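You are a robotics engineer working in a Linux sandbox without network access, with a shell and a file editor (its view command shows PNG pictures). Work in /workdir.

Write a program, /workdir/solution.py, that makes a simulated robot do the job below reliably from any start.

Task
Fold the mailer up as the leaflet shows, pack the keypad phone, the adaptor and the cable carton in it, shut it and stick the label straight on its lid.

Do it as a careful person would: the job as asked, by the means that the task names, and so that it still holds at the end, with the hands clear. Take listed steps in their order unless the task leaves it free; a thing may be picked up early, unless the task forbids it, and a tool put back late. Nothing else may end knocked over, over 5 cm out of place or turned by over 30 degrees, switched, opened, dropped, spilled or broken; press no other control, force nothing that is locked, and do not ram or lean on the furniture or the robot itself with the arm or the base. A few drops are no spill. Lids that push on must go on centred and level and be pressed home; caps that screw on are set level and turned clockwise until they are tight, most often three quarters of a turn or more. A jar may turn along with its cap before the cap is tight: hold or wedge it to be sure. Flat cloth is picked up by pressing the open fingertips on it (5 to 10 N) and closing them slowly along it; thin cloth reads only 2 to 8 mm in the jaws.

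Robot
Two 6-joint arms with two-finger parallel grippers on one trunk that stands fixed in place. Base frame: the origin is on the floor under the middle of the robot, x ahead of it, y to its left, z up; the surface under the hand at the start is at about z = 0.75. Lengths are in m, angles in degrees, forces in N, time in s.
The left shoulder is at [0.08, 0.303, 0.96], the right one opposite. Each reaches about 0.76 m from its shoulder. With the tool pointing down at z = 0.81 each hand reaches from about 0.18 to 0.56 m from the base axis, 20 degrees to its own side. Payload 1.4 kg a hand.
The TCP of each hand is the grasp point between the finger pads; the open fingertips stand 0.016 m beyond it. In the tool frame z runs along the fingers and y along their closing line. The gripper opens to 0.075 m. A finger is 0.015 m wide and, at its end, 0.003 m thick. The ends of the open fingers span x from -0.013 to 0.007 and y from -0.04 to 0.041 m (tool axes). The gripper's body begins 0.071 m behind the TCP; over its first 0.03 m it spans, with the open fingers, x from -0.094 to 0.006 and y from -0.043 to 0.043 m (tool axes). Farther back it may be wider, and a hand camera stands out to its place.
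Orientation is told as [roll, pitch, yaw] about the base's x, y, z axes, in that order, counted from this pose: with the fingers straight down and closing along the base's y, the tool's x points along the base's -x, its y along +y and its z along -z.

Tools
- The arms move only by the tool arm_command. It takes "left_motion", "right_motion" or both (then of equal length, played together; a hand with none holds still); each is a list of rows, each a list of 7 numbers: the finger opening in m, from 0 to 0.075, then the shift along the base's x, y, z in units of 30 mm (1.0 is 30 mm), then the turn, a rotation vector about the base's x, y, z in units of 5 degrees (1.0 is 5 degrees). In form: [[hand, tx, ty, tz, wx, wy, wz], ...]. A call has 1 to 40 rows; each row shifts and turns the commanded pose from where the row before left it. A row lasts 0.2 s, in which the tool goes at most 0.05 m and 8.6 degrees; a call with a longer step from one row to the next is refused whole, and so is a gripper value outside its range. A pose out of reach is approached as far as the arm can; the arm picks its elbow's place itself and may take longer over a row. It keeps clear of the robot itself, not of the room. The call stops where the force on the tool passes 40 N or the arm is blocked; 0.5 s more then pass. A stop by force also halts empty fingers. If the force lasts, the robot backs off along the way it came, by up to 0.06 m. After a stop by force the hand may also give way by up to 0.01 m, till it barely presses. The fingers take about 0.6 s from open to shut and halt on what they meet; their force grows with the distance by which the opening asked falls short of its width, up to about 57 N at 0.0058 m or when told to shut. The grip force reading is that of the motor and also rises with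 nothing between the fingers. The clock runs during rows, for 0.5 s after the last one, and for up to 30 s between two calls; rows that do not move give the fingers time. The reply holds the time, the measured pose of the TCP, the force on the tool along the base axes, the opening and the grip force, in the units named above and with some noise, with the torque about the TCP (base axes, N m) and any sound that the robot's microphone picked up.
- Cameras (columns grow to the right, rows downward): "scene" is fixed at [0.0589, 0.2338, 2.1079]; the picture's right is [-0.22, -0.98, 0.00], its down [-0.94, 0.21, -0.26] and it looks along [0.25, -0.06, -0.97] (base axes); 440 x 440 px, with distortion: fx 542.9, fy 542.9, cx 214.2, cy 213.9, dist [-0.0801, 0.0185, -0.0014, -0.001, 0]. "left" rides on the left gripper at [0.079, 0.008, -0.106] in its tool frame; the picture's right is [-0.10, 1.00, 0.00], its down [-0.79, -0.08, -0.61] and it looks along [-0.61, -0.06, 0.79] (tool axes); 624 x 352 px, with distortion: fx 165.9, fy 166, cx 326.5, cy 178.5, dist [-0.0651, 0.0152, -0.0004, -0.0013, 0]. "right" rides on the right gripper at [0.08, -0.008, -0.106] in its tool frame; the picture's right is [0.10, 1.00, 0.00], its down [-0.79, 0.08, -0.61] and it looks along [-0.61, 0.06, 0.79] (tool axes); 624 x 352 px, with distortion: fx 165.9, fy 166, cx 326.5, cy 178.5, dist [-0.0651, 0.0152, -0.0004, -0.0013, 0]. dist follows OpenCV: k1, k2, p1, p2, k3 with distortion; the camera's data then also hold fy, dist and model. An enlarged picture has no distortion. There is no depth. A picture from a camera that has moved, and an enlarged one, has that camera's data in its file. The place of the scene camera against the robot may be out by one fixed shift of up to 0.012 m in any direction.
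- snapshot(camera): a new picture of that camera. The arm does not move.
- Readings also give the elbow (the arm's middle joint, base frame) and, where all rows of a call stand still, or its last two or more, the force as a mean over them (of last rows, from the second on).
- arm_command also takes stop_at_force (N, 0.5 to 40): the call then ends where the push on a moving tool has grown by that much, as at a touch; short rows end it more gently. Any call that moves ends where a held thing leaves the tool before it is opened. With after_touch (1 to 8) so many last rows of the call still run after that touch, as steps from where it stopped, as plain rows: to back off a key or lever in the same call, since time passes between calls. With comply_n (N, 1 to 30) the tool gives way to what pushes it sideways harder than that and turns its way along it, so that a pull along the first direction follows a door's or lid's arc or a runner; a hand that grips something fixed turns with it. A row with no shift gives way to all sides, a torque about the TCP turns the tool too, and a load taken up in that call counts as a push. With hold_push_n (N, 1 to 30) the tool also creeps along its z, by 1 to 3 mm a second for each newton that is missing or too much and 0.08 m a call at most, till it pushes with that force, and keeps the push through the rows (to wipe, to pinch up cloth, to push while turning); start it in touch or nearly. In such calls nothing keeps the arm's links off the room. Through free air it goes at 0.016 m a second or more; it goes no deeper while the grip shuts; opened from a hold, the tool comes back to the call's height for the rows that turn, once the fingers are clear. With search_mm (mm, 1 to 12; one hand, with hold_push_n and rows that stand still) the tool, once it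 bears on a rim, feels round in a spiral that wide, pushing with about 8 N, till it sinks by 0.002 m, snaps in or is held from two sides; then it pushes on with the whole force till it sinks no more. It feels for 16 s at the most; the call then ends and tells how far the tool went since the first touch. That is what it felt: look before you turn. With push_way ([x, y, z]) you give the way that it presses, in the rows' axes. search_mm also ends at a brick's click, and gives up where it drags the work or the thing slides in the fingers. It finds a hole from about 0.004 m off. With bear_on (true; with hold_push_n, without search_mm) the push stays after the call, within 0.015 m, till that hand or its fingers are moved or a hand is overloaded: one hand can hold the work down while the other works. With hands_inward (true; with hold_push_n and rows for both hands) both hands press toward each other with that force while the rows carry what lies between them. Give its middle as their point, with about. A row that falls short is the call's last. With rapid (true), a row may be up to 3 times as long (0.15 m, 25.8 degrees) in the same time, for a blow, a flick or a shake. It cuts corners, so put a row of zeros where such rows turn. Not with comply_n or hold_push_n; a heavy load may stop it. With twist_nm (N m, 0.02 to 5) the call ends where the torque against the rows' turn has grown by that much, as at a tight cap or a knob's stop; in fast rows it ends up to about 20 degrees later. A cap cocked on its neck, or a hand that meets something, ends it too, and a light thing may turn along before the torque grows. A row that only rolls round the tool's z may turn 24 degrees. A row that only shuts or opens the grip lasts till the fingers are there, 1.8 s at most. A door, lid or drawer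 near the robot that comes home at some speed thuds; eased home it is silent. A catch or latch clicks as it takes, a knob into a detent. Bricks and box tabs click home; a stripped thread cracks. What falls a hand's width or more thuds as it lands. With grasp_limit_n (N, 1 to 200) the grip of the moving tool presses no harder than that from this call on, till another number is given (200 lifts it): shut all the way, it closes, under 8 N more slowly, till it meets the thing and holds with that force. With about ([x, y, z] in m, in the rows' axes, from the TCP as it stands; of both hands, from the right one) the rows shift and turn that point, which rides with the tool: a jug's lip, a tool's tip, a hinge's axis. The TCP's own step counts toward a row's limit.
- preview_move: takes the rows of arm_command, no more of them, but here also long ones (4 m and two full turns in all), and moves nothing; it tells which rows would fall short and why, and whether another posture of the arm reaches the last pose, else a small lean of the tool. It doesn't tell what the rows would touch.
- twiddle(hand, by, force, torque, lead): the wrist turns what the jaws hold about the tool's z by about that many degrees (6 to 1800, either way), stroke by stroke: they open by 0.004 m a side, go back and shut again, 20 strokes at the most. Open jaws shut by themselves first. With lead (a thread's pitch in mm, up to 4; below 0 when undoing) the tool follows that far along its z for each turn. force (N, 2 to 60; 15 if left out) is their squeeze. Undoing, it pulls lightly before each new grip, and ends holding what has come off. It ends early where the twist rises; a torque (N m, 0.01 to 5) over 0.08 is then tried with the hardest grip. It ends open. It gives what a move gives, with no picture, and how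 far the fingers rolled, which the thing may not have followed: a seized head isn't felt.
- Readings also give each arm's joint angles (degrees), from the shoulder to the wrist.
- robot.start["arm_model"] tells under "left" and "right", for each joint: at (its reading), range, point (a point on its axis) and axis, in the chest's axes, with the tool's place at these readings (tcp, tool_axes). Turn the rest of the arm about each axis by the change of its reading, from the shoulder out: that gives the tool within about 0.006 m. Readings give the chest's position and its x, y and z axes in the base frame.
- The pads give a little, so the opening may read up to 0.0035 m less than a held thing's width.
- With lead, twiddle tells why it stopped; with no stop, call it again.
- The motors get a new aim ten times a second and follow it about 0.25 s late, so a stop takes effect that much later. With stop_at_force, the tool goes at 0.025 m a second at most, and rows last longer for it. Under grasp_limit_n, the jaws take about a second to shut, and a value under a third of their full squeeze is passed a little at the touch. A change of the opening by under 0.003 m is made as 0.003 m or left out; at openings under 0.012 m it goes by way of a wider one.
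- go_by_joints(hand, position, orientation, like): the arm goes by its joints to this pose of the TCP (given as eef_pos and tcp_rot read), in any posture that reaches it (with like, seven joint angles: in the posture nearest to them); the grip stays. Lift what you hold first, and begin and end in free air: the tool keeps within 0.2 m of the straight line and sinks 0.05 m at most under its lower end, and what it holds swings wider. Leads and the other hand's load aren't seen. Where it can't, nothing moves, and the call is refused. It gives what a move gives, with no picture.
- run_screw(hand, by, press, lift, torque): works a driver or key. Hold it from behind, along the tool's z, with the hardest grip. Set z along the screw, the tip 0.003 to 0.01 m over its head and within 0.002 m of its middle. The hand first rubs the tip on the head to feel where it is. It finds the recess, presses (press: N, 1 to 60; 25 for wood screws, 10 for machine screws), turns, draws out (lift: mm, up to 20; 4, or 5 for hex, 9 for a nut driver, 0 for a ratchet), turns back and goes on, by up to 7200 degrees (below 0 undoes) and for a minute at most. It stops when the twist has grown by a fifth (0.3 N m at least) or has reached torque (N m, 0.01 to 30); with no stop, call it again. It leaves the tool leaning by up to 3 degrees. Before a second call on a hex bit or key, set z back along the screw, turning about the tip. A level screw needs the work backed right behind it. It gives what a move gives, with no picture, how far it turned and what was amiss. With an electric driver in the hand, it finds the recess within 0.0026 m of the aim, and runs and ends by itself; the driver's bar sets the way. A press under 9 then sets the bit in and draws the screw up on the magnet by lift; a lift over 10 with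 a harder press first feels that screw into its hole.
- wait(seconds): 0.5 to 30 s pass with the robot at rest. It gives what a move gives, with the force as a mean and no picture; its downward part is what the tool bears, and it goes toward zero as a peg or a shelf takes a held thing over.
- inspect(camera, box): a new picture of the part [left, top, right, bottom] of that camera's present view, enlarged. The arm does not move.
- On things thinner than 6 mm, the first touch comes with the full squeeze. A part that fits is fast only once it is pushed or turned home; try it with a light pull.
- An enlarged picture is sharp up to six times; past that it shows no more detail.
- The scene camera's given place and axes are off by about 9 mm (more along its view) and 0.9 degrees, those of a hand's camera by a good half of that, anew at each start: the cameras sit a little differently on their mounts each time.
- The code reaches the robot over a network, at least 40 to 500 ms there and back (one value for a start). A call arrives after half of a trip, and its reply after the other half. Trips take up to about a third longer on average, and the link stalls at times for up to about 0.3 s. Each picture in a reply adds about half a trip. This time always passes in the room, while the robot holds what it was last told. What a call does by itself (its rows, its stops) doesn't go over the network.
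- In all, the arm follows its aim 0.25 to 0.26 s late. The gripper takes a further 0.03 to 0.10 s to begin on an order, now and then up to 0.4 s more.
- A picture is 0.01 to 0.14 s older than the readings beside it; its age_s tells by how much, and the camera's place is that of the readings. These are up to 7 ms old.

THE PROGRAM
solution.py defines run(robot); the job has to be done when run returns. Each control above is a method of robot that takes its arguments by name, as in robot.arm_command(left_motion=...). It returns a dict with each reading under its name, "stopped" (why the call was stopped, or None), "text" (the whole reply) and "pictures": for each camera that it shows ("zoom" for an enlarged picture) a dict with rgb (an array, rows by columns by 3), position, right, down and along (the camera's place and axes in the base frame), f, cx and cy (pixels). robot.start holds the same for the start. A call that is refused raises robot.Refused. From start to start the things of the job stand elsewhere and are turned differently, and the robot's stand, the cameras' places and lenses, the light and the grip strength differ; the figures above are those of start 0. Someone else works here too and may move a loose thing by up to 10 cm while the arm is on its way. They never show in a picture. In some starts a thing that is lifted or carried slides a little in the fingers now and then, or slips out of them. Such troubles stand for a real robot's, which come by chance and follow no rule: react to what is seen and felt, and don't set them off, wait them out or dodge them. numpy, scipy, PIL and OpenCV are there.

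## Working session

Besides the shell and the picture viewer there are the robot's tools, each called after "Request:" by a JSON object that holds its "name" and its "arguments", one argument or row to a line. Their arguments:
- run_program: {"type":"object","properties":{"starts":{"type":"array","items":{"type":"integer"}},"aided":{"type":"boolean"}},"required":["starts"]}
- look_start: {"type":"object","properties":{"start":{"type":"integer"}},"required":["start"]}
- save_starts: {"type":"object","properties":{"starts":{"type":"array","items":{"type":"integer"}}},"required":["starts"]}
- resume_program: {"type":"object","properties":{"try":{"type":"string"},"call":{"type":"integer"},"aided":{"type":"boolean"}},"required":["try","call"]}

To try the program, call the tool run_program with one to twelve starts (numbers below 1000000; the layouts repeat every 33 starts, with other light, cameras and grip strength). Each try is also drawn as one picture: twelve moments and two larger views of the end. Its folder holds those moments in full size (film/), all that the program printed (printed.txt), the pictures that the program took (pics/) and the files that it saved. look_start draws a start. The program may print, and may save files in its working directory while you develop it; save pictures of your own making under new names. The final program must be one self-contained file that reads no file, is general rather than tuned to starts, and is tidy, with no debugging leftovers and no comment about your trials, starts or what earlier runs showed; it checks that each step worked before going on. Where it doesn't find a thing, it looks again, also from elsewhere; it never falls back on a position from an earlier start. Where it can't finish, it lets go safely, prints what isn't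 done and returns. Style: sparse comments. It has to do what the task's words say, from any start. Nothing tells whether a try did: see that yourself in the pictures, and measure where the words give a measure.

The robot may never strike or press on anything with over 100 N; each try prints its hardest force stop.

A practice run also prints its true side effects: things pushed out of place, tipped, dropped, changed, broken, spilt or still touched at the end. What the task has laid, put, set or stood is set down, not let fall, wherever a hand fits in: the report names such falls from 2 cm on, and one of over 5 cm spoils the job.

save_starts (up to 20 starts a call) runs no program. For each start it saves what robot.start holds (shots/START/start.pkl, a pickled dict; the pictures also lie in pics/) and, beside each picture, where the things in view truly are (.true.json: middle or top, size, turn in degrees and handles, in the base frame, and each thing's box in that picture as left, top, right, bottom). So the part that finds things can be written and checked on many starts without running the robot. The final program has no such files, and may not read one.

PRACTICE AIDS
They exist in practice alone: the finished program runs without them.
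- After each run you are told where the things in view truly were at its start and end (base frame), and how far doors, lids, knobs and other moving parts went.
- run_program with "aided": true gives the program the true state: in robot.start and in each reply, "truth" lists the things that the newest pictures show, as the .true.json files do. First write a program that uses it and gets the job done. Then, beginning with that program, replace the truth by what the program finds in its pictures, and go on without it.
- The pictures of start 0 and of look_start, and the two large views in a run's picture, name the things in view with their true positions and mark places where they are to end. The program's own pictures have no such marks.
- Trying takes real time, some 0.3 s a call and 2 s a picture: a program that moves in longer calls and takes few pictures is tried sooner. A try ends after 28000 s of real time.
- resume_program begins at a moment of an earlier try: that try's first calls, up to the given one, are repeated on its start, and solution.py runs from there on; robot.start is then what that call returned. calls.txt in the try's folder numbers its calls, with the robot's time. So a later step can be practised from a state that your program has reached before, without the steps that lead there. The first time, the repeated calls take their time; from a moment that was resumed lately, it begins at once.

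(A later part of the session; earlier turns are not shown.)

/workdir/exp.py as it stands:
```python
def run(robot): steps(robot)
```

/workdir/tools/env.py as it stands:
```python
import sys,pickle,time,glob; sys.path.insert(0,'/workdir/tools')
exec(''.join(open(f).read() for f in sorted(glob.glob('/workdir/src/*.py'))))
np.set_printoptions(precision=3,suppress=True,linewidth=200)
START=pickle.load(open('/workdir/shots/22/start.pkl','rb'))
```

```bash
cd /workdir; cat src/e_fold.py src/f_shut.py
```

```text
FRONT_CREASE, BACK_CREASE = vec(-0.054, 0, 0.0015), vec(0.054, 0, 0.0015)


class Folder(Job):
    def finger(self, p, turn, w=0.0, side=(1, 0, 0), push=(0, 0, 0)):
        """The pose that puts the end of the pad on that side at p."""
        y = np.sign((turn @ DOWN)[:, 1] @ vec(*side)) * w / 2
        return self.pose(p, turn, w, (0, y, TIP), push)

    def hold(self, hand, u, v, turn, force=20, over=0.07):
        on, arm = self.touch((u, v, Mailer.CARD), turn), self.arm[hand]
        self.rig.move(0.04, 7.5, **{hand: on.shifted(over * UP)})
        self.rig.move(0.015, **{hand: [on.shifted(0.006 * UP), on, on.pushing(-0.6 * force * UP)]})
        self.rig.move(0.015, **{hand: on.shifted(-arm.lag * UP).pushing(-force * UP)})

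    def let_go(self, hand, way=0.09 * UP):
        aim = self.arm[hand].aim
        free = Pose(aim.p, aim.R, aim.w)
        self.rig.relax(hand)
        self.rig.move(0.025, **{hand: [free, free.shifted(0.1 * way), free.shifted(way)]})

    def squeeze(self, hand):
        return self.rig.reply[hand + "_grasp_force"]

    def pinches(self, hand):
        return 0.001 < self.arm[hand].reading.w < 0.006

    def pry_front(self, u=-0.043):
        """With one finger on the floor and one at the edge, cracks the front crease; says whether the edge came along."""
        def span(angle=0, w=OPEN, far=0, near=0, z=0):
            gap = min(OPEN, w + 0.003)
            pose = self.finger((u, 0.06, Mailer.CARD + z), lean("left", 2.5 - angle, 0, 90), gap, push=(far / 8, 0, -far))
            return pose.pushing(-near * UP, (0, -gap / 2, TIP)).opened(w)

        move, held = self.rig.move, False
        move(0.04, 7.5, left=span(z=0.04))
        self.rig.follow("left", [span(z=0.008)], 0.015, 0)
        move(0.004, left=[span(), span(far=2, near=1), span(far=6, near=2), span(far=15, near=4)])
        for w in OPEN - 0.0032 * np.arange(1, 5):
            move(1, rest=1, left=span(0, w, 17, 4))
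            if self.squeeze("left") > 10.5:
                break
        for angles in ((8, 16, 22), (28, 34)):
            move(1, 8.4, left=[span(angle, w, 19, -4) for angle in angles])
            if self.squeeze("left") < 1.5:
                break
            held = True
        self.rig.relax("left")
        move(0.01, left=[span(angles[-1], w), span(angles[-1], w, z=0.006), span(25, z=0.02), span(10, z=0.07)])
        return held

    def on_front(self, hand, angle, w=0.0, reach=0.036, floor=0, v=0.055, roll=18):
        """Fingers astride the front wall, which stands at this angle on a floor raised about the back crease.

        A wide opening is taken up by the far finger, which keeps the hand off the robot's deck.
        """
        flat = self.pose(FRONT_CREASE + (-reach, SIDE[hand] * v, max(0.0, w / 2 - 0.015)), lean(hand, 90, roll, 90), w)
        return self.frame.swung(self.frame.swung(flat, FRONT_CREASE, ry(angle)), BACK_CREASE, ry(floor))

    def under_front(self, u, z):
        return self.finger((u, -0.055, z), lean("right", 34, 18, 90, 8), 0.07, (-1, 0, 0))

    def crack_back(self):
        move, follow = self.rig.move, self.rig.follow
        move(0.04, 7.5, right=self.under_front(-0.128, 0.05))
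        self.hold("left", 0.088, 0.07, lean("left", -3, 42, 90))
        follow("right", [self.under_front(-0.128, 0.012)], most=0)
        move(0.005, right=[self.under_front(-0.126, 0.0065), self.under_front(-0.105, 0.0065)])
        follow("right", [self.on_front("right", 48, 0.06, 0.047), self.on_front("right", 54, 0.028)], 0.006, 2)
        move(0.008, rest=3, right=self.on_front("right", 54))
        self.rig.relax("right")
        if not self.pinches("right"):
            self.release("right")
            self.let_go("left")
            self.park("right")
            return False
        follow("right", [self.on_front("right", 54 - 0.68 * f, floor=f) for f in (12, 25, 40, 55, 70)], within=0.004)
        self.rig.relax("right")
        move(0.012, right=[self.on_front("right", 54 - 0.68 * f, floor=f) for f in (55, 40, 25)])
        self.let_go("left", vec(0, 0.06, 0.09))
        move(0.01, right=[self.on_front("right", 47, floor=12)] + [self.on_front("right", a) for a in (54, 70, 88, 108)])
        move(0.01, right=[self.on_front("right", a) for a in (85, 68, 54)])
        return True

    def on_lid(self, angle, w=0.03, v=0.072, behind=0.0015, reach=0.122):
        """Fingers astride the left wing, or shut, with the end of the lower one behind the lid."""
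        along, back = vec(cos(angle), 0, sin(angle)), vec(sin(angle), 0, -cos(angle))
        roll = np.interp(angle, (25, 50, 100, 150), (60, 72, 72, 45))
        axis = lean("left", 0, roll, 0, np.interp(angle, (40, 80), (10 + 150 * max(0, self.frame.o[1]), 6)))[:, 2]
        y = unit(cross(axis, ry(max(0, angle - 90)) @ along if w else ry(min(0, angle - 75)) @ back))
        turn = np.column_stack([cross(y, axis), y, axis])
        p = BACK_CREASE + (0, v, 0) + reach * along + behind * back
        return self.finger(p, turn, w, back) if w else self.pose(p, turn, 0, (0.006, 0, TIP))

    def raise_back(self):
        move, follow = self.rig.move, self.rig.follow
        outside = self.on_lid(21, 0.05, 0.148, 0.012)
        move(0.04, 7.5, left=outside.shifted(0.07 * UP))
        move(0.012, left=[outside, self.on_lid(21, 0.05, 0.115, 0.024), self.on_lid(28, 0.045, 0.09, 0.025)])
        move(0.008, right=[self.on_front("right", 54, 0.03), self.on_front("right", 57, 0.07, 0.045)])
        away = self.on_front("right", 57, 0.07, 0.074)
        move(0.03, right=[away, away.shifted(0.06 * UP)])
        self.hold("right", -0.03, -0.06, lean("right", 24, 33, 90), 14, 0.11)
        move(0.012, left=self.on_lid(32, 0.045, 0.075, 0.015))
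        follow("left", [self.on_lid(a, 0.045) for a in (46, 62, 78, 95, 112)], 0.015, within=0.008)
        self.rig.relax("left")
        move(0.02, left=[self.on_lid(a, 0.045) for a in (95, 78, 62, 48)] + [self.on_lid(46, 0.045, 0.15, 0.008)])
        move(0.04, 7.5, left=self.on_lid(44, 0, 0.155, 0.008))
        self.let_go("right", 0.11 * UP)
        self.hold("right", 0, -0.175, lean("right", 5, 20, 0), 19, 0.11)
        move(0.015, left=[self.on_lid(44, 0, 0.1, 0.022), self.on_lid(60, 0, 0.072, 0.012)])
        sweep = ((78, 0.072, 0.122, 0), (96, 0.06, 0.122, 0), (114, 0.045, 0.122, 1), (130, 0.03, 0.115, 2), (142, 0.03, 0.098, 4),
                 (150, 0.03, 0.088, 7), (153, 0.03, 0.084, 13))
        follow("left", [self.on_lid(a, 0, v, reach=r).pushing(-f * UP) for a, v, r, f in sweep], 0.015, 4, 0.03)
        self.rig.relax("left")
        move(0.02, left=[self.on_lid(a, 0, v, reach=r) for a, v, r in ((148, 0.03, 0.085), (135, 0.04, 0.09), (120, 0.05, 0.1), (100, 0.06, 0.11), (80, 0.07, 0.12))])
        self.let_go("left", self.frame.R @ vec(0, 0.09, 0.02))
        self.let_go("right", 0.12 * UP)
        self.mailer.folds |= {"front": 50, "back": 82}

    def grip(self, hand, angle, w=0.0, reach=0.034):
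        return self.on_front(hand, angle, w, reach, v=0.04, roll=32)

    def take_front(self, hand):
        """Pinches the front wall and stands it up, pressing the mailer on the bench."""
        angle, move = self.mailer.folds["front"], self.rig.move
        above = self.grip(hand, angle, OPEN, 0.072)
        move(0.04, 7.5, **{hand: above.shifted(0.05 * UP)})
        self.rig.follow(hand, [above], 0.02, 0)
        move(0.01, **{hand: [self.grip(hand, angle, 0.06, 0.046), self.grip(hand, angle + 4, 0.03)]})
        move(0.008, rest=3, **{hand: self.grip(hand, angle + 6)})
        self.stand_front(hand, 84)

    def stand_front(self, hand, angle, force=12):
        self.rig.move(0.01, **{hand: self.grip(hand, angle).pushing(-force * UP)})
        self.mailer.folds["front"] = angle

    def on_panel(self, name, folds, flat, turn, push=0.0):
        """The shut fingers at a point given on the flat blank, carried along with this panel by these folds."""
        R, t = Mailer(self.frame, self.mailer.folds | folds).placements()[name]
        return self.pose(self.frame.into(R @ vec(*flat) + t), turn, 0).pushing(push * R[:, 2])

    def fold_ear(self, hand, wall, loose=False):
        name, s = f"{hand} {wall} ear", 1 if wall == "back" else -1

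        def at(fold, out=None, behind=0.004, push=0.0):
            out = out or np.interp(fold, (10, 50, 100, 140), (0.041, 0.035, 0.035, 0.04))
            turn = lean(hand, np.interp(fold, (45, 110), (46, 33)), 22, 90) if wall == "back" else lean(hand, 12, 25, -55)
            give = np.interp(fold, (95, 170), (0, 20 * loose))
            return self.on_panel(name, {name: fold, wall: self.mailer.folds[wall] - give}, (s * 0.088, SIDE[hand] * (0.0922 + out), -behind), turn, push)

        first = at(-5, 0.07, 0.018)
        self.rig.move(0.04, 7.5, **{hand: first.shifted(self.frame.R @ vec(-0.02, SIDE[hand] * 0.03, 0.09))})
        self.rig.move(0.015, **{hand: [first, at(-5, 0.043, 0.017)]})
        self.rig.follow(hand, [at(a, push=1.2) for a in (25, 50, 75, 100, 125, 148, 172 if wall == "back" else 166)], most=1.8, within=0.008)
        self.rig.relax(hand)
        self.rig.move(0.015, **{hand: [at(a) for a in (145, 120, 95, 70)] + [at(65, 0.07, 0.01)]})
        self.rig.move(0.04, **{hand: self.arm[hand].aim.shifted(self.frame.R @ vec(-0.01, SIDE[hand] * 0.02, 0.08))})
        self.mailer.folds[name] = 86

    def stand_back(self, hand="left"):
        move, rest = self.rig.move, self.mailer.folds["back"] - 6
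        outside = self.on_lid(rest, 0, 0.16, 0.01)
        move(0.04, 7.5, left=outside.shifted(0.04 * UP))
        move(0.02, left=[outside, self.on_lid(rest, 0, 0.09, 0.02)] + [self.on_lid(a, 0, 0.072) for a in (rest + 12, 85, 96)])
        move(0.02, left=[self.on_lid(78, 0, 0.072, 0.01), self.on_lid(76, 0, 0.165, 0.01)])
        self.mailer.folds["back"] = 82

    def on_side(self, hand, outer, over=0, w=0.0, roll=0, reach=0.04, behind=0.004):
        """The leading fingertip on the inner wall, which is rolled so far over the outer wall."""
        folds = {f"{hand} outer": outer, f"{hand} top": over / 2, f"{hand} inner": over / 2}
        R, t = Mailer(self.frame, folds).placements()[f"{hand} inner"]
        p = self.frame.into(R @ vec(0, SIDE[hand] * (0.1656 + reach), -behind) + t)
        return self.finger(p, lean(hand, 32, roll), w, (0, -SIDE[hand], 0))

    def raise_side(self, hand):
        move, holder, s = self.rig.move, OTHER[hand], SIDE[hand]
        aim = self.arm[holder].aim
        level = Pose(aim.p, aim.R, aim.w)
        tipped = self.frame.swung(level, (0, -s * 0.11, 0), rx(s * 10))
        outside = self.on_side(hand, 14, roll=45, reach=0.085)
        move(0.04, 7.5, **{hand: outside.shifted(0.07 * UP)})
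        move(0.01, **{holder: [level, tipped]})
        move(0.015, **{hand: [outside, self.on_side(hand, 16, roll=48, reach=0.048), self.on_side(hand, 26, roll=55, reach=0.044)]})
        move(0.01, **{holder: [level, level.pushing(-12 * UP)]})
        self.rig.follow(hand, [self.on_side(hand, a, roll=r) for a, r in ((42, 55), (58, 50), (74, 40), (90, 25))], within=0.005)

    def on_wall(self, hand, w=0.0, z=0.015, v=0.0923, push=(0, 0, 0)):
        return self.pose((0.004, SIDE[hand] * v, z), lean(hand, 32), w, push=vec(*push) * (1, SIDE[hand], 1))

    def roll_side(self, hand):
        move = self.rig.move
        path = [self.on_side(hand, 92, a, w, roll) for a, w, roll in
                ((22, 0, 15), (45, 0.02, 8), (68, 0.045, 4), (90, 0.058, 0), (112, 0.058, 0), (135, 0.058, 0))]
        self.rig.follow(hand, path, most=8, within=0.005)
        move(0.008, **{hand: [self.on_wall(hand, 0.058, 0.03, 0.088, (0, 2, -1)), self.on_wall(hand, 0.056, 0.018, push=(0, 2, -1))]})
        self.rig.relax(hand)
        self.rig.clicks = 0
        for attempt in range(4):
            if attempt:
                move(0.01, rest=1, **{hand: [self.on_wall(hand, z=0.016), self.on_wall(hand, 0.04, 0.018)]})
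            move(1, rest=3, **{hand: self.on_wall(hand, z=0.018, push=-3 * UP)})
            move(1, rest=4, options={"grasp_limit_n": 8}, **{hand: self.on_wall(hand, z=0.018, push=-6 * UP)})
            move(0.005, rest=4, **{hand: self.on_wall(hand, z=0.014, push=-17 * UP)})
            move(0.005, rest=2, options={"grasp_limit_n": 200}, **{hand: self.on_wall(hand, z=0.012, push=-12 * UP)})
            move(rest=1, **{hand: self.arm[hand].aim})
            if self.rig.clicks:
                break
        else:
            raise Trouble(f"the tabs of the {hand} wall did not click home")
        self.mailer.folds |= {f"{hand} outer": 90, f"{hand} top": 81, f"{hand} inner": 99, f"{hand} front ear": 90, f"{hand} back ear": 90}

    def carry(self, hand, frame):
        """Moves the mailer, held by this hand, to another place."""
        aim, old = self.arm[hand].aim, self.frame
        if old.near(frame, 0.008, 3):
            return
        here = Pose(aim.p, aim.R, aim.w)
        there = Pose(frame.out(old.into(aim.p)), frame.R @ old.R.T @ aim.R, aim.w)
        self.rig.move(0.015, **{hand: [here, here.shifted(0.008 * UP), there.shifted(0.008 * UP)]})
        self.rig.follow(hand, [there.shifted(0.006 * UP)], most=1)
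        self.rig.relax(hand)
        self.rig.move(0.015, **{hand: [there, there.pushing(-12 * UP)]})
        self.mailer.frame = frame
        self.track()

    def on_ears(self, hand, u=0.006, z=0.012, w=0.0, push=(0, 0, 0)):
        return self.pose((u, SIDE[hand] * 0.0922, z), lean(hand, 32), w, push=push)

    def clamp_ears(self, hand):
        """Takes both ears of one side in one light pinch, slides it down till the walls stand, and grips."""
        move = self.rig.move
        move(0.04, 7.5, **{hand: self.on_ears(hand, -0.02, 0.1, 0.036)})
        self.rig.follow(hand, [self.on_ears(hand, 0.0, 0.072, 0.036)], 0.02, 0)
        move(0.012, **{hand: self.on_ears(hand, 0.014, 0.022, 0.036)})
        move(1, rest=6, options={"grasp_limit_n": 6}, **{hand: self.on_ears(hand, 0.014, 0.022)})
        slide = 0.0
        for _ in range(7):
            seen = self.mailer.folds["back"] = self.measure("back")[0].folds["back"]
            if seen > 86.3 or slide > 13:
                break
            slide += np.clip(0.8 * (87.5 - seen), 1, 4)
            move(0.0015, **{hand: self.on_ears(hand, 0.014 - 0.001 * slide, 0.022 - 0.0013 * slide, push=(-1, 0, -2))})
        move(0.003, rest=3, options={"grasp_limit_n": 200}, **{hand: self.arm[hand].aim})
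        move(0.003, **{hand: self.on_ears(hand, 0.014 - 0.001 * slide, 0.022 - 0.0013 * slide, push=-12 * UP)})
        self.mailer.folds |= {"front": 86, "back": 86}

    def take_ears(self, hand):
        move = self.rig.move
        move(0.04, 7.5, **{hand: self.on_ears(hand, -0.02, 0.1, 0.036)})
        self.rig.follow(hand, [self.on_ears(hand, 0.0, 0.072, 0.036)], 0.02, 0)
        move(0.012, **{hand: self.on_ears(hand, w=0.036)})
        move(0.01, rest=3, **{hand: self.on_ears(hand)})
        move(0.01, **{hand: self.on_ears(hand, push=-12 * UP)})

    def release(self, hand, w=0.03):
        aim = self.arm[hand].aim
        self.rig.move(0.01, **{hand: Pose(aim.p, aim.R, aim.w)})
        self.rig.move(0.01, rest=1, **{hand: Pose(aim.p, aim.R, w)})
        self.let_go(hand, -0.09 * aim.R[:, 2] + 0.02 * UP)


class Shutter(Folder):
    def hold_front(self, hand):
        def at(z, w):
            return self.on_front(hand, 90, w, z, v=0.045, roll=48)

        self.rig.move(0.04, 7.5, **{hand: at(0.13, 0.026)})
        self.rig.follow(hand, [at(0.076, 0.026)], 0.02, 0)
        self.rig.move(0.012, **{hand: at(0.044, 0.026)})
        self.rig.move(0.012, rest=3, **{hand: at(0.044, 0)})
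        self.rig.move(0.012, **{hand: at(0.044, 0).pushing(-17 * UP)})

    def on_tuck(self, fold, twist=0, w=0.022, v=0.068):
        """Fingers astride the tuck from the right; they bear on it when twisted by some 25 degrees."""
        R, t = Mailer(self.frame, self.mailer.folds | {"tuck": fold}).placements()["tuck"]
        p = self.frame.into(R @ vec(0.2505, -v, Mailer.CARD / 2 + twist / 10000) + t)
        return self.pose(p, lean("right", 0, 70, fold - 90 + twist), w, (0, 0, 0.004))

    def fold_tuck(self):
        move = self.rig.move
        move(0.04, 7.5, right=self.on_tuck(0, 15, 0.05, 0.14).shifted(0.02 * UP))
        self.rig.follow("right", [self.on_tuck(0, 15, 0.05, 0.105)], 0.02, 0)
        move(0.015, right=[self.on_tuck(0, 15, 0.04), self.on_tuck(0, 25)])
        self.rig.follow("right", [self.on_tuck(a, 32) for a in (20, 42, 64, 85, 105, 122)], most=2, within=0.005)
        self.rig.relax("right")
        move(0.015, right=[self.on_tuck(a, 15) for a in (100, 80)] + [self.on_tuck(64, 0, 0.03)])
        move(0.03, right=self.on_tuck(64, 0, 0.03, 0.15).shifted(0.02 * UP))
        self.mailer.folds["tuck"] = 64

    def on_wing(self, hand, fold, out=0.038, behind=0.004, push=0.0, give=0.0):
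        turn = lean(hand, 0, np.interp(fold, (60, 170), (55, 63)), 15, np.interp(fold, (20, 70, 140, 170), (22, 10, 45, 55)))
        pose = self.on_panel(f"{hand} wing", {f"{hand} wing": fold}, (0.168, SIDE[hand] * (0.0845 + out), -behind), turn)
        return pose.shifted(-give * self.frame.R[:, 0]).pushing(self.frame.R @ vec(-cos(fold), -SIDE[hand] * sin(fold), 0) * push)

    def fold_wing(self, hand):
        move = self.rig.move
        move(0.04, 7.5, **{hand: self.on_wing(hand, 0, 0.085, 0.02).shifted(0.03 * UP)})
        move(0.02, **{hand: self.on_wing(hand, 0, 0.04, 0.03)})
        sweep = ((15, 3, 0.014), (38, 3, 0.019), (65, 2, 0.015), (95, 1.5, 0.006), (125, 1.5, 0), (152, 1.5, 0), (175, 2, 0), (186, 3, 0))
        self.rig.follow(hand, [self.on_wing(hand, a, push=f, give=g) for a, f, g in sweep], most=4, within=0.012, gate=0.012)
        self.rig.relax(hand)
        move(0.015, **{hand: [self.on_wing(hand, a) for a in (150, 125, 100, 75)] + [self.on_wing(hand, 70, behind=0.05)]})
        self.mailer.folds[f"{hand} wing"] = 92

    def on_corner(self, slope, tuck, w=0.043, reach=0.037, push=0.0):
        """The front fingertip on the tuck, the other towards the lid, which slopes up so much from its crease."""
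        R, t = self.mailer.placements()["back"]
        hinge = self.frame.into(R @ vec(0.117, 0.01, Mailer.CARD / 2) + t)
        down_lid, flap = ry(slope)[:, 0], ry(slope + 180 - tuck)
        p = hinge - 0.1045 * down_lid + flap @ vec(reach, 0, -0.0015)
        return self.finger(p, lean("left", max(12, 55 - slope), 0, 90), w, (-1, 0, 0), push * down_lid)

    def shut_lid(self):
        move, rest = self.rig.move, self.mailer.folds["tuck"]
        slope = 180 - self.mailer.folds["back"] - self.mailer.folds["lid"]
        first = self.on_corner(slope, rest)
        move(0.04, 7.5, left=first.shifted(0.045 * UP))
        self.rig.follow("left", [first.shifted(0.008 * UP)], 0.02, 0)
        way = ((86, 72, 1), (78, 88, 2), (68, 102, 3), (57, 112, 3), (46, 116, 3), (36, 116, 2), (27, 116, 2), (20, 114, 2))
        self.rig.follow("left", [self.on_corner(a, b, push=f) for a, b, f in way], most=3, within=0.004)

    def on_top(self, slope, pitch, w, push):
        """The rear fingertip on the lid."""
        R, t = self.mailer.placements()["back"]
        hinge = self.frame.into(R @ vec(0.117, 0.01, Mailer.CARD / 2) + t)
        p = hinge + ry(slope) @ vec(-0.068, 0, 0.0015)
        return self.finger(p, lean("left", pitch, 0, 90), w, (1, 0, 0), -push * ry(slope)[:, 2])

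    def press_lid(self):
        way = ((19, 22, 0.047, 5), (15, 8, 0.056, 5), (8, 2, 0.056, 6), (0, 2, 0.056, 8))
        self.rig.relax("left")
        for pose in way:
            self.rig.move(0.006, left=self.on_top(*pose))
        self.rig.move(0.01, rest=2, left=self.on_top(-1, 2, 0.056, 16))
        self.let_go("left")
```

```bash
cd /workdir; cat src/g_pack.py src/h_label.py src/z_run.py
```

```text
SHOULDER = vec(0.06, 0.3)
# where each thing goes in the tray: u, v, the height of what it lies on, and the heading of the hand
BERTHS = {"keypad phone": (0.002, 0, 0.003, -90), "adaptor": (0.007, -0.031, 0.02, 0), "cable carton": (0.007, 0.031, 0.02, 0)}


def turned(frame, turn, along=0.0):
    return Frame(*frame.out((along, 0, 0))[:2], frame.yaw + turn)


class Packer(Shutter):
    def spot(self, thing, view, centre, radius):
        score, rough = thing.search(view, centre, radius)
        fine, frame = thing.refine(view, rough)
        return frame if max(score, fine) > 0.78 else None

    def locate(self, thing):
        """Looks for the thing where it was, then over the whole bench."""
        near = [(thing.frame.o, 0.16)] if thing.frame else []
        for centre, radius in near + [(vec(0.48, 0.28, BENCH), 0.3), (vec(0.48, -0.1, BENCH), 0.35)]:
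            frame = self.spot(thing, self.eyes.overview(centre, radius), centre, radius)
            if frame:
                thing.frame = frame
                return
        raise Trouble(f"the {thing.name} is not to be seen")

    def astride(self, frame, tilt, w, z=0.0):
        return frame.pose((0, 0, z + 0.005), ry(-tilt), w)

    def room_for(self, pose, thing):
        """How near the hand comes to anything but this thing."""
        P = hand_cloud(pose.w) @ pose.R.T + pose.p
        walls = rim(self.mailer, pose.p)[0]
        gaps = [self.room.clearance(P), cKDTree(np.r_[walls[walls[:, 2] > BENCH + 0.012], np.zeros((1, 3))]).query(P)[0].min() - 0.004]
        for other in self.things:
            if other is not thing:
                u0, u1, v0, v1 = other.box()
                u, v, z = other.frame.into(P).T
                gaps.append(np.max([u0 - u, u - u1, v0 - v, v - v1, z - other.height], 0).min())
        return min(gaps)

    def grasp_cost(self, thing, frame, tilt):
        """How awkward it is to take or set down the thing with the hand heading along this frame."""
        pose = self.astride(frame, tilt, min(OPEN, thing.width + 0.024))
        gap = self.room_for(pose, thing)
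        if gap < 0.001 or not self.arm["left"].reaches(pose.shifted(0.075 * UP), pose.shifted(0.004 * pose.R[:, 2])):
            return np.inf
        return (max(0.012 - gap, 0) / 0.005) ** 2 + ((tilt - 30) / 14) ** 2

    def grasps(self, thing, frame, tilts=(-10, 0, 10, 20, 27, 33, 39, 44)):
        found = [(self.grasp_cost(thing, turned(frame, turn), tilt), turn, tilt) for turn in (0, 180) for tilt in tilts]
        return sorted(g for g in found if g[0] < np.inf)

    def packing_grasps(self, thing, frame):
        return self.grasps(thing, frame, (27, 33, 39, 44) if BERTHS[thing.name][3] == 0 else (5, 15, 27, 33, 39, 44))

    def swing(self, frames, tilt, w, z):
        """Poses from over one frame to over the next, with the wrist turned the way that it can go."""
        way = []
        for a, b in zip(frames, frames[1:]):
            bearings = [np.degrees(np.arctan2(*(f.o[:2] - SHOULDER)[::-1])) for f in (a, b)]
            yaws = [bearing + wrap(f.yaw - bearing) for f, bearing in zip((a, b), bearings)]
            way += [self.astride(Frame(*(a.o + s * (b.o - a.o))[:2], np.interp(s, (0, 1), yaws)), tilt, w, z) for s in (0, 0.5, 1)]
        return way

    def approach(self, thing, turn, tilt):
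        frame, w = turned(thing.frame, turn), min(OPEN, thing.width + 0.024)
        return self.swing([Frame(*PARK["left"][:2], 30), frame], tilt, w, 0.13)[1:] + [self.astride(frame, tilt, w, z) for z in (0.065, 0.03, 0)]

    def feasible(self, thing, grasps):
        return [g for g in grasps[:6] if self.rig.previews("left", self.approach(thing, *g[1:]))]

    def holds(self, thing):
        return -0.008 < self.arm["left"].reading.w - thing.width < 0.005

    def pick(self, thing, turn, tilt):
        """Takes the thing, unless the hand's camera shows that it is not where it was."""
        move = self.rig.move
        *swing, high, low, down = self.approach(thing, turn, tilt)
        move(0.04, 7.5, left=swing)
        move(0.02, left=high)
        if thing.doubts < 2 and not thing.in_place(self.eyes.look("left")):
            thing.doubts += 1
            return False
        thing.doubts = 0
        self.rig.follow("left", [low], 0.015, 1)
        arrived = move(0.01, left=down)
        self.rig.relax("left")
        if arrived and self.arm["left"].lag[2] > -0.009:
            move(1, rest=5, options={"grasp_limit_n": 24}, left=down.opened(0))
            if self.holds(thing):
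                move(0.02, left=high.opened(0))
                return self.holds(thing)
        move(1, rest=2, left=down.shifted(0.002 * UP))
        move(0.015, left=high)
        return False

    def set_down(self, thing, frames, tilt, high, low):
        move = self.rig.move
        move(0.03, 7.5, left=self.swing(frames, tilt, 0, high))
        if not self.holds(thing):
            return False
        self.rig.follow("left", [self.astride(frames[-1], tilt, 0, high - 0.015)], 0.015, 1)
        move(0.012, left=self.astride(frames[-1], tilt, 0, low - 0.003))
        self.rig.relax("left")
        held = self.holds(thing)
        move(1, rest=2, left=self.astride(frames[-1], tilt, thing.width + 0.009, low - 0.001))
        move(0.015, left=self.astride(frames[-1], tilt, thing.width + 0.009, high))
        return held

    def withdraw(self):
        self.rig.move(0.03, options={"grasp_limit_n": 200}, left=self.arm["left"].aim.shifted(0.04 * UP))
        self.park("left")

    def shift(self, thing, needed):
        """Moves the thing to a free place from which it can be packed."""
        others = [t for t in self.things if t is not thing]
        grasps = self.feasible(thing, self.grasps(thing, thing.frame))
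        if not grasps:
            return self.draw(thing)
        plans = []
        for cost, place in self.room.spots(thing, needed, others):
            if plans and cost > min(plans)[0]:
                break
            if self.packing_grasps(thing, place):
                plans += [(cost + (c + self.grasp_cost(thing, place, tilt)) / 3, turn, tilt, *place.o[:2], place.yaw) for c, turn, tilt in grasps[:3]]
                plans = [p for p in plans if p[0] < np.inf]
        if not plans:
            raise Trouble(f"there is no free place for the {thing.name}")
        _, turn, tilt, *place = min(plans)
        done = self.pick(thing, turn, tilt) and self.set_down(thing, [turned(thing.frame, turn), Frame(*place)], tilt, 0.06, 0)
        if done:
            thing.frame = turned(Frame(*place), turn)
        self.withdraw()
        return done

    def draw(self, thing):
        """Slides the thing under a fingertip to where it can be taken."""
        start, near = thing.frame, np.minimum(self.room.low, self.room.around(*(t for t in self.things if t is not thing)))
        shifts = np.moveaxis(np.mgrid[-0.16:0.161:0.02, -0.16:0.161:0.02], 0, 2).reshape(-1, 2)
        lengths = np.linalg.norm(shifts, axis=1)
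        cost = 10 * lengths + sum(self.room.crowding(near, np.c_[start.o[:2] + s * shifts, np.full(len(shifts), start.yaw)], [thing.box()], 0.012)
                                  for s in (0.25, 0.5, 0.75, 1))
        for k in cost.argsort()[:120]:
            ends = [Frame(*(start.o[:2] + s * shifts[k]), start.yaw) for s in (1, 0.8)]
            if lengths[k] < 0.03 or not all(self.grasps(thing, end, (20, 33, 39)) for end in ends):
                continue
            for pitch, yaw in ((30, 0), (42, 0), (15, 0), (0, 0), (42, 90), (52, 90), (60, 90), (0, 90), (-15, 90), (-15, 0), (-28, 90)):
                turn = rz(np.degrees(np.arctan2(*(start.o[:2] - SHOULDER)[::-1])) - start.yaw) @ lean("left", pitch, 0, yaw)
                first = start.pose((0, 0, thing.height + 0.002), turn, 0)
                last, pull = first.shifted(ends[0].o - start.o), 2.5 * unit(ends[0].o - start.o)
                way = [first.shifted(0.12 * UP - 0.06 * first.R[:, 2]), first.shifted(0.05 * UP), first.shifted(0.01 * first.R[:, 2]), last]
                if self.arm["left"].reaches(*way[1:]) and min(self.room_for(p, thing) for p in (first, last)) > 0.003 and self.rig.previews("left", way):
                    self.rig.move(0.04, 7.5, left=way[:2])
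                    self.rig.follow("left", [first.shifted(0.012 * UP)], 0.015, 1)
                    self.rig.move(0.01, left=[first, first.pushing(-4 * UP), first.pushing(pull - 4 * UP), last.pushing(pull - 4 * UP), last.pushing(-3 * UP)])
                    self.let_go("left", 0.06 * UP)
                    self.withdraw()
                    thing.frame = ends[0]
                    return False
        raise Trouble(f"the {thing.name} is out of reach")

    def in_tray(self, thing):
        return (abs(self.frame.into(thing.frame.o)[:2]) < (0.05, 0.085)).all()

    def pack(self, thing):
        u, v, z, heading = BERTHS[thing.name]
        for _ in range(7):
            self.locate(thing)
            if self.in_tray(thing):
                break
            grasps = self.feasible(thing, self.packing_grasps(thing, thing.frame))
            if not grasps:
                self.shift(thing, self.room.needed({"pack": self.frame.place}, []))
                continue
            _, turn, tilt = grasps[0]
            berth = turned(Frame(*self.frame.out((u, v, 0))[:2], self.frame.yaw + heading), 0, -cos(turn) * thing.pins / 2)
            beside = Frame(*self.frame.out((u - 0.01, 0.2, 0))[:2], berth.yaw / 2)
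            done = self.pick(thing, turn, tilt) and self.set_down(thing, [turned(thing.frame, turn), beside, berth], tilt, 0.09, z)
            if abs(self.frame.into(self.arm["left"].aim.p)[1]) < 0.12:
                self.rig.move(0.03, 7.5, left=self.astride(beside, tilt, OPEN, 0.11))
            self.withdraw()
            if done:
                break
        else:
            raise Trouble(f"the {thing.name} could not be packed")
        self.things.remove(thing)


LID = 0.0665


class Labeller(Packer):
    def on_label(self, frame, z, w=0.0, back=0.0, left=0.0, tip=0.0, pitch=58):
        """The right fingers on the near right corner of a label that lies at this height."""
        p = (0.014 - LABEL[0] / 2 - back, 0.007 - LABEL[1] / 2 + left, z)
        return frame.pose(p, rx(-tip) @ lean("right", pitch, 38, -90), w)

    def find_label(self):
        for centre, radius in ((vec(0.5, -0.27, BENCH), 0.28), (vec(0.5, 0, BENCH), 0.5)):
            view = self.eyes.overview(centre, radius)
            score, rough = search_label(view, centre, radius)
            if score > 0.7:
                self.label = fit_label(view, rough, FEEDER_HEIGHT, vec(0.01, 0.01, 1e-4, 1e-4, 1e-4, 0.1), (8, 4, 3))[0]
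                return
        raise Trouble("the label is not to be seen")

    def pinch_label(self):
        """Takes the label by its corner, where it stands out from the feeder; gives the height at which it did."""
        move, follow, label = self.rig.move, self.rig.follow, self.label
        move(0.04, 7.5, right=self.on_label(label, FEEDER_HEIGHT + 0.07, 0.03, 0.05, -0.01))
        move(0.02, right=self.on_label(label, FEEDER_HEIGHT + 0.045, 0.03, 0.035, -0.01))
        label, z, share = fit_label(self.eyes.look("right", (236, 60, 436, 220)), label, FEEDER_HEIGHT,
                                    vec(0.015, 0.015, 0.015, 0.03, 0.03, 0.08), (40, 24, 12, 6, 3))
        if share < 0.7:
            return None
        self.label = label
        follow("right", [self.on_label(label, z + 0.008, 0.03, 0.03, -0.01)], 0.02, 0)
        follow("right", [self.on_label(label, z + 0.002, 0.028)], 0.01, 1)
        move(0.005, rest=3, right=self.on_label(label, z + 0.002))
        self.rig.relax("right")
        return z

    def peel_label(self, z):
        way = ((0.01, 0, 0, 0), (0.022, -0.003, 0.003, 5), (0.036, -0.006, 0.008, 10), (0.05, -0.008, 0.014, 14),
               (0.065, -0.01, 0.02, 14), (0.08, -0.01, 0.026, 10), (0.1, 0, 0.03, 0))
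        for up, back, left, tip in way:
            moved = self.rig.move(0.008, right=self.on_label(self.label, z + up, 0, back, left, tip))
            if not moved or np.linalg.norm(self.arm["right"].lag) > 0.025:
                return False
        return True

    def lay_label(self, place):
        move = self.rig.move
        move(0.03, right=[self.on_label(place, 0.16), self.on_label(place, LID + 0.052, 0, -0.008, 0, -8)])
        way = ((0.04, -0.01, -8), (0.03, -0.009, -7), (0.02, -0.005, -4), (0.01, -0.0015, 0))
        move(0.006, right=[self.on_label(place, LID + z, 0, back, 0, tip) for z, back, tip in way])
        self.rig.follow("right", [self.on_label(place, LID + 0.004)], 0.006, 0)

    def on_patch(self, place, u, v, over=0.0, force=0.0):
        """The left fingertip on the label."""
        return place.pose((u, v, LID + over), lean("left", 8, 22, 90), 0, (0.006, 0, TIP), -force * UP)

    def dab(self, place, spots):
        path = []
        for u, v in spots:
            above, on = self.on_patch(place, u, v, 0.007), self.on_patch(place, u, v, force=5)
            path += [above, on, on, above]
        return self.rig.move(0.02, left=path)

    def press_label(self, held, place):
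        move = self.rig.move
        move(0.04, 7.5, left=self.on_patch(place, 0.013, 0.036, 0.08))
        self.rig.follow("left", [self.on_patch(place, 0.013, 0.036, 0.008)], 0.02, 0)
        self.dab(place, [(0.013, 0.036), (0, 0.018), (0.013, 0)])
        move(0.01, left=[self.on_patch(place, 0, 0, 0.007), self.on_patch(place, 0, 0, force=8)])
        move(0.006, rest=1, right=self.on_label(held, LID + 0.014, 0.016, -0.006))
        move(0.006, right=[self.on_label(held, LID + 0.014, 0.016, back, left) for back, left in ((0.004, -0.006), (0.012, -0.014), (0.025, -0.03))])
        move(0.03, right=self.on_label(held, LID + 0.06, 0.016, 0.04, -0.06))
        self.park("right")
        for v in range(2, -3, -1):
            self.dab(place, [(0.0128 * u * (-1) ** v, 0.018 * v) for u in range(-2, 3)])
        self.let_go("left")
        self.park("left")


class Worker(Labeller):
    def learn_cameras(self, places, frame=None):
        """Calibrates on the flat blank; again, if the blank was moved meanwhile."""
        errors = [self.arm[h].errors for h in HANDS] + [self.eyes.scene_error]
        for _ in range(3):
            self.calibrate(frame or self.frame, places)
            fitted = self.frame
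            self.find_blank()
            if fitted.near(self.frame, 0.006, 2):
                self.mailer.frame = fitted
                return
            self.arm["left"].errors, self.arm["right"].errors, self.eyes.scene_error = errors
            self.find_blank()
        raise Trouble("the cameras could not be calibrated")

    def survey(self):
        self.park(*HANDS)
        self.find_blank()
        self.learn_cameras(ROUGH, Frame(*np.clip(self.frame.out(MIDDLE / 2)[:2], (0.38, -0.04), (0.43, 0.04)), 0))
        self.find_label()
        for thing in self.things:
            self.locate(thing)
        self.room = Room(self.eyes.look("scene"), self.mailer, self.things, self.label)

    def make_room(self):
        _, self.plan, way, in_way = self.room.plan(self.frame, self.things)
        needed = self.room.needed(self.plan, way)
        for thing in in_way:
            for _ in range(7):
                self.locate(thing)
                if self.shift(thing, needed):
                    break
            else:
                raise Trouble(f"the {thing.name} could not be moved aside")

    def place_blank(self):
        goal = self.plan["flat"]
        for attempt in range(14):
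            self.find_blank()
            if (abs(wrap(self.frame.place - goal)) < vec(0.007, 0.012, 3) * (1 + attempt / 8)).all():
                return self.learn_cameras(FINE)
            way = self.room.way(self.frame, goal, self.things)
            turns = abs(wrap(way[:, 2] - self.frame.yaw))
            for most in (58, 42, 27, 12):
                part = way[:max(2, np.argmax(turns > most))] if turns.max() > most else way
                if self.drag([Frame(*f) for f in part[:1:-3][::-1]] or [Frame(*part[-1])]):
                    break
        raise Trouble("the blank could not be slid into place")

    def go_to(self, hand, stage):
        self.carry(hand, Frame(*self.plan[stage]))

    def fold_ends(self):
        for attempt in range(8):
            lifted = self.pry_front()
            self.track()
            if (lifted or attempt % 2) and self.crack_back():
                break
        else:
            raise Trouble("the front wall could not be lifted")
        self.raise_back()
        self.park(*HANDS)
        self.track("front", "back", "lid")

    def fold_left_ears(self):
        self.take_front("right")
        self.go_to("right", "ears")
        self.track("back")
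        self.fold_ear("left", "back", True)
        self.fold_ear("left", "front")
        self.park("left")
        self.track("back")
        for _ in range(3):
            self.stand_back()
            self.track("back")
            if self.mailer.folds["back"] > 72:
                break
        else:
            raise Trouble("the back wall does not stand")
        self.stand_front("right", 87)
        self.clamp_ears("left")
        self.release("right")

    def fold_right_ears(self):
        self.fold_ear("right", "back")
        self.fold_ear("right", "front")
        self.take_ears("right")
        self.release("left")

    def fold_left_side(self):
        self.go_to("right", "left")
        self.raise_side("left")
        self.roll_side("left")
        self.release("right")
        self.park("right")

    def fold_right_side(self):
        self.go_to("left", "right")
        self.raise_side("right")
        self.roll_side("right")
        self.release("right")
        self.park("right")
        self.go_to("left", "pack")
        self.release("left")
        self.park("left")
        self.mailer.folds |= {"front": 89, "back": 88, "lid": 0}
        self.track()

    def pack_all(self):
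        for thing in list(self.things):
            self.pack(thing)
        self.track()

    def fold_flaps(self):
        self.hold_front("left")
        self.go_to("left", "shut")
        self.fold_tuck()
        self.fold_wing("right")
        self.park("right")
        self.release("left", 0.026)
        self.park("left")
        self.track()
        self.hold_front("right")
        self.fold_wing("left")
        self.park("left")
        self.release("right", 0.026)
        self.park("right")
        self.track("tuck")

    def shut(self):
        self.shut_lid()
        self.press_lid()
        self.park("left")
        self.mailer.folds |= {"back": 90, "lid": 90, "tuck": 90, "left wing": 90, "right wing": 90}
        self.track()

    def stick_label(self):
        self.find_label()
        z = self.pinch_label()
        if z is None or not self.peel_label(z):
            raise Trouble("the label could not be taken")
        held = Frame(*self.frame.out((-0.007, -0.005, 0))[:2], self.frame.yaw)
        self.lay_label(held)
        self.press_label(held, turned(held, 0, 0.007))

    def stand_clear(self):
        """Lets go of whatever the hands hold, without dropping it, and takes them away."""
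        for hand, arm in self.arm.items():
            self.rig.relax(hand)
            if arm.actual.p[2] < BENCH + 0.2:
                arm.aim = arm.actual.opened(arm.aim.w)
                self.release(hand, min(OPEN, arm.reading.w + 0.025))
            self.park(hand)

    def steps(self):
        return (self.survey, self.make_room, self.place_blank, self.fold_ends, self.fold_left_ears, self.fold_right_ears,
                self.fold_left_side, self.fold_right_side, self.pack_all, self.fold_flaps, self.shut, self.stick_label)


def run(robot):
    job = Worker(robot)
    try:
        for step in job.steps():
            step()
    except Trouble as trouble:
        print("Not done:", trouble)
```

```bash
cd /workdir; cat dev.py; cat build.sh; cat tools/meas.py; ls runs | tail -15
```

```text
# ---------------- development only ----------------
import base64, pickle, zlib, traceback
import time, builtins
np.set_printoptions(precision=3, suppress=True, linewidth=200)
_log = open('log.txt', 'w')


def print(*a, **k):
    builtins.print(*a, **k, file=_log, flush=True)


Top = Job
while Top.__subclasses__(): Top = Top.__subclasses__()[0]


def freeze(o):
    if isinstance(o, Job): return ('@', 'Job', freeze(vars(o)))
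    if isinstance(o, Spy): return ('@spy',)
    if isinstance(o, dict): return {k: freeze(v) for k, v in o.items() if k not in ('pictures', 'truth', 'text')}
    if isinstance(o, list): return [freeze(v) for v in o]
    if type(o).__name__ in ('Rig', 'Arm', 'Pose', 'Frame', 'Eyes', 'View', 'Mailer', 'Job', 'Thing', 'Room', 'Map'):
        d = {k: v for k, v in vars(o).items() if not (type(o).__name__ == 'Eyes' and k == 'rig') and k not in ('log', 'hue')}
        if 'rgb' in d: d['rgb'] = None
        if type(o).__name__ == 'Map': d = {k: d[k] for k in ('x', 'y', 'cell')}
        return ('@', type(o).__name__, freeze(d))
    return o


def thaw(o, spy):
    if isinstance(o, tuple) and len(o) and isinstance(o[0], str) and o[0] == '@spy': return spy
    if isinstance(o, tuple) and len(o) and isinstance(o[0], str) and o[0] == '@':
        x = object.__new__(Top if o[1] == "Job" else globals()[o[1]]); vars(x).update(thaw(o[2], spy))
        if o[1] == 'Pose' and 'push' in vars(x): x.load = np.r_[x.push, cross(TIP * x.R[:, 2], x.push)]
        return x
    if isinstance(o, dict): return {k: thaw(v, spy) for k, v in o.items()}
    if isinstance(o, list): return [thaw(v, spy) for v in o]
    return o


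class Spy:
    def __init__(s, robot):
        s.r = robot; s.start = robot.start; s.Refused = robot.Refused; s.n = 0; s.parts = {}; s.seen = []; s.note(robot.start)
        s.job = None; s.fmax = 0

    def note(s, r):
        s.clock = r.get('clock') or getattr(s, 'clock', 0)
        for t in r.get('truth') or []: s.parts[t['name']] = t
        if r.get('truth'): s.seen = [t['name'] for t in r['truth']]

    def __getattr__(s, name):
        f = getattr(s.r, name)

        def call(**k):
            r = f(**k); s.n += 1; s.note(r)
            if r['stopped']: print('  [%d] STOP' % s.n, r['stopped'][:200], r.get('left_contact_force'), r.get('right_contact_force'))
            for l in r['text'].split('\n'):
                if name == 'arm_command' and l.strip() and not l.startswith(('clock', 'left_', 'right_', 'chest', 'left joints', 'right joints', 'stops so far', 'stopped in')): print('  [%d] >>' % s.n, l[:220])
            return r
        return call


SPY = None
ONLY = []


def ckpt(name):
    pickle.dump((SPY.n, freeze(SPY.job), SPY.parts), open('ck_%s.pkl' % name, 'wb')); print('== ckpt', name, 'call', SPY.n)


def say(tag='', *hands):
    s, j = SPY, SPY.job
    f = j.mailer.frame; out = '%d %s' % (s.n, tag)
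    for h in hands:
        a = j.rig.arm[h]
        out += ' %s%s F%s w%.0f' % (h[0].upper(), np.round(f.into(a.actual.point()) * 1000).astype(int), np.round(a.force @ f.R).astype(int), a.reading.w * 1000) + (' g%.0f' % j.rig.reply[h + '_grasp_force'] if j.rig.reply[h + '_grasp_force'] > 2 and a.reading.w > .001 else '')
    if 'mailer' in s.parts:
        m = s.parts['mailer']
        out += ' m%s %.0f' % (np.round(f.into(m['centre']) * 1000).astype(int), wrap(m['yaw'] + 90 - f.yaw)) + (' t%.0f' % m['tilt'] if m['tilt'] else '')
        out += ' ' + ' '.join('%s=%.0f' % (''.join(x[0] for x in n.split()[1:]) + ('g' if 'wing' in n else ''), s.parts[n]['now']) for n in sorted(s.seen) if 'now' in s.parts[n] and abs(s.parts[n]['now']) > 1.4 and (not ONLY or any(o in n for o in ONLY)))
    print(out.replace('[ ', '[').replace('[ ', '[').replace('   ', ' ').replace('  ', ' '))


def zoom(c=(0, 0, 0.03), r=0.17):
    return SPY.job.eyes.overview(SPY.job.mailer.frame.out(c), r)


def begin(robot):
    global SPY
    SPY = Spy(robot)
    if STATE:
        SPY.n, frozen, parts = pickle.loads(zlib.decompress(base64.b64decode(STATE)))
        SPY.parts = parts | SPY.parts
        SPY.job = thaw(frozen, SPY); SPY.job.eyes.rig = SPY.job.rig; SPY.job.arm = SPY.job.rig.arm
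        if not hasattr(SPY.job.eyes, 'tones'): SPY.job.eyes.tones = {c: View(p).tone() for c, p in robot.start['pictures'].items()}
    else:
        SPY.job = Top(SPY)
    return SPY.job


def cheat(gauge=(0.010, -0.002)):
    m = SPY.parts['mailer']; j = SPY.job
    j.mailer = Mailer(Frame(m['centre'][0] - gauge[0], m['centre'][1] - gauge[1], wrap(m['yaw'] + 90)), j.mailer.folds)


import sys
QUIET = [False]
_move = Rig.move


def _logged(self, *a, **k):
    ok = _move(self, *a, **k)
    f = sys._getframe(1)
    while f.f_code.co_name in ('nudge', '<lambda>', 'go'): f = f.f_back
    if not QUIET[0] and f.f_code.co_name not in ('park', 'calibrate'):
        say('%s+%d' % (f.f_code.co_name[:9], f.f_lineno - f.f_code.co_firstlineno), *[h for h in HANDS if h in k])
    return ok


Rig.move = _logged


_track = Job.track


def _tracked(self, *a, **k):
    r = _track(self, *a, **k); f = self.frame
    print('   track', np.round(f.o[:2] * 1000), '%.1f' % f.yaw, {n: round(self.mailer.folds[n]) for n in a}, r); say('seen')
    return r


Job.track = _tracked


def watch(cls, name, show=None):
    f = getattr(cls, name)

    def g(self, *a, **k):
        r = f(self, *a, **k)
        print('   .%s' % name, *(show(self, r, *a) if show else [r])); return r
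    setattr(cls, name, g)


def true_of(name, frame=None):
    t = SPY.parts.get(name)
    if not t: return '-'
    m = SPY.parts['mailer']; f = SPY.job.frame
    if frame == 'box':
        F = Frame(*m['centre'][:2], m['yaw'] + 90); return '%s %.0f t%.0f' % (np.round(F.into(t['centre']) * 1000).astype(int), wrap(t['yaw'] + 90 - F.yaw), t['tilt'])
    return '%s %.0f t%.0f' % (np.round(frame.into(t['centre']) * 1000).astype(int), wrap(t['yaw'] + 90 - frame.yaw, 180), t['tilt'])


def P3(f): return '(%.3f %.3f %.0f)' % tuple(f.place if isinstance(f, Frame) else f)


watch(Job, 'find_blank', lambda j, r: [P3(j.frame), true_of('mailer', j.frame)])
watch(Job, 'calibrate', lambda j, r, *a: [np.round(r, 1), P3(j.frame), true_of('mailer', j.frame)])
watch(Job, 'measure', lambda j, r, *a: [{n: round(float(r[0].folds[n]), 1) for n in a}, '%.2f' % r[1], P3(r[0].frame), [SPY.parts.get('mailer %s' % n, {}).get('now') for n in ('back wall', 'lid')]])
watch(Thing, 'in_place')
watch(Rig, 'previews')
_match = match_shape
MEAS = []


def match_shape(view, mailer, names, span, turn):
    d = {k: v for k, v in vars(view).items() if k not in ('log', 'hue', 'rgb')}
    MEAS.append((SPY.n, cv2.imencode('.png', view.rgb[..., ::-1])[1], d, SPY.job.eyes.tones['scene'], mailer.frame.place, dict(mailer.folds), names, span, dict(SPY.parts)))
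    pickle.dump(MEAS[-1], open('meas_%03d.pkl' % SPY.n, 'wb'))
    return _match(view, mailer, names, span, turn)


watch(Room, 'plan', lambda j, r, *a: ['%.1f' % r[0], *map(P3, r[1].values()), [t.name for t in r[3]], 'edge %.3f' % j.edge])
watch(Packer, 'spot', lambda j, r, t, *a: [t.name, r and P3(r), r and true_of(t.name, r)])
watch(Packer, 'pick', lambda j, r, t, *a: [r, t.name, a, 'w%.0f' % (1000 * j.arm['left'].reading.w)])
watch(Packer, 'set_down', lambda j, r, t, fr, *a: [r, t.name, P3(fr[-1]), true_of(t.name, fr[-1])])
watch(Packer, 'pack', lambda j, r, t: [t.name, true_of(t.name, 'box')])
watch(Folder, 'pry_front')
watch(Labeller, 'find_label', lambda j, r: [P3(j.label), true_of('label', j.label)])
watch(Labeller, 'pinch_label', lambda j, r: [r, P3(j.label), true_of('label', j.label), j.squeeze('right'), j.arm['right'].reading.w])
watch(Labeller, 'peel_label', lambda j, r, z: [r, true_of('label', j.label), j.squeeze('right')])
watch(Labeller, 'lay_label', lambda j, r, z: [true_of('label', 'box')])
watch(Labeller, 'press_label', lambda j, r, *z: [true_of('label', 'box')])


def now(n): return SPY.parts.get('mailer ' + n, {}).get('now', np.nan)


FAILED = {
    'fold_ends': lambda: now('back wall') < 60 or now('front wall') < 25,
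    'fold_left_ears': lambda: min(now('left back ear'), now('left front ear')) < 80,
    'fold_right_ears': lambda: min(now('right back ear'), now('right front ear')) < 80,
    'fold_left_side': lambda: now('left outer wall') < 85,
    'fold_right_side': lambda: now('right outer wall') < 85,
    'shut': lambda: now('lid') < 70,
}


def steps(robot, first=None, last=None):
    j = begin(robot); t0 = time.time(); names = [s.__name__ for s in j.steps()]; res = 'all steps'
    for step in j.steps()[names.index(first) if first else 0:names.index(last) + 1 if last else None]:
        try: step()
        except Exception:
            print('#### FAIL', step.__name__, traceback.format_exc()[-700:]); res = 'exception in ' + step.__name__; break
        print('####', step.__name__, 'call', SPY.n, 't=%.0f' % SPY.clock, 'real %.0f' % (time.time() - t0)); say('####'); ckpt(step.__name__)
        if FAILED.get(step.__name__, bool)(): print('#### ABORT', step.__name__); res = 'bad after ' + step.__name__; break
    builtins.print(res)
    if res != 'all steps' and 'label' not in res and j.room and not last:
        try:
            j.stand_clear(); j.find_label(); z = j.pinch_label(); z and j.peel_label(z)
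        except Exception: print('#### extra', traceback.format_exc()[-500:])
    return j
#!/bin/bash
# build.sh final | build.sh [run# ckptname]
cd /workdir
if [ "$1" = final ]; then cat src/*.py > solution.py; python3 -m py_compile solution.py; exit; fi
python3 - "$@" <<'P'
import sys,glob,base64,zlib,pickle
st=''
if len(sys.argv)>2:
    run=sorted(glob.glob("/workdir/runs/"+(sys.argv[1] if "_" in sys.argv[1] else "%03d_*"%int(sys.argv[1]))))[-1]
    raw=open(run+'/ck_%s.pkl'%sys.argv[2],'rb').read(); st=base64.b64encode(zlib.compress(raw)).decode()
    print('resume',run.split('/')[-1],'call',pickle.loads(raw)[0])
src=''.join(open(f).read() for f in sorted(glob.glob('/workdir/src/*.py')))
open('/workdir/solution.py','w').write(src+open('/workdir/dev.py').read()+'\nSTATE=%r\n'%st+open('/workdir/exp.py').read())
P
python3 -m py_compile solution.py
exec(open('/workdir/tools/env.py').read())
def load_meas(f):
    n,png,d,tone,place,folds,names,span,parts=pickle.load(open(f,'rb'))
    rgb=cv2.imdecode(png,1)[...,::-1].copy()
    v=View(dict(rgb=rgb,position=d['o'],right=d['R'][:,0],down=d['R'][:,1],along=d['R'][:,2],f=d['f'][0],fy=d['f'][1],cx=d['c'][0],cy=d['c'][1],dist=d['dist']),tone)
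    return v,Mailer(Frame(*place),folds),names,span,parts
def draw(v,m,k=2,col=(0,255,255),crop=None):
    im=cv2.resize(v.rgb[...,::-1],None,fx=k,fy=k,interpolation=cv2.INTER_CUBIC)
    if m is not None:
        for P in m.polygons().values(): cv2.polylines(im,[np.round(((v.project(P)+.5)*k-.5)*8).astype(np.int32)],True,col,1,cv2.LINE_AA,3)
    return im
def cut(im,v,c,r,k=2):
    x,y=(v.project(c)*k).astype(int); im=np.pad(im,((r,r),(r,r),(0,0))); return im[y:y+2*r,x:x+2*r]
def tile(ims,cols,name='a'):
    ims=list(ims)
    while len(ims)%cols: ims.append(ims[0]*0)
    cv2.imwrite(f'/workdir/view/{name}.png',np.vstack([np.hstack(ims[i:i+cols]) for i in range(0,len(ims),cols)]))
087_start22
087_start4
087_start5
088_start1
088_start10
088_start12
088_start13
088_start131
088_start17
088_start22
088_start3
088_start4
088_start6
088_start7
088_start8
```

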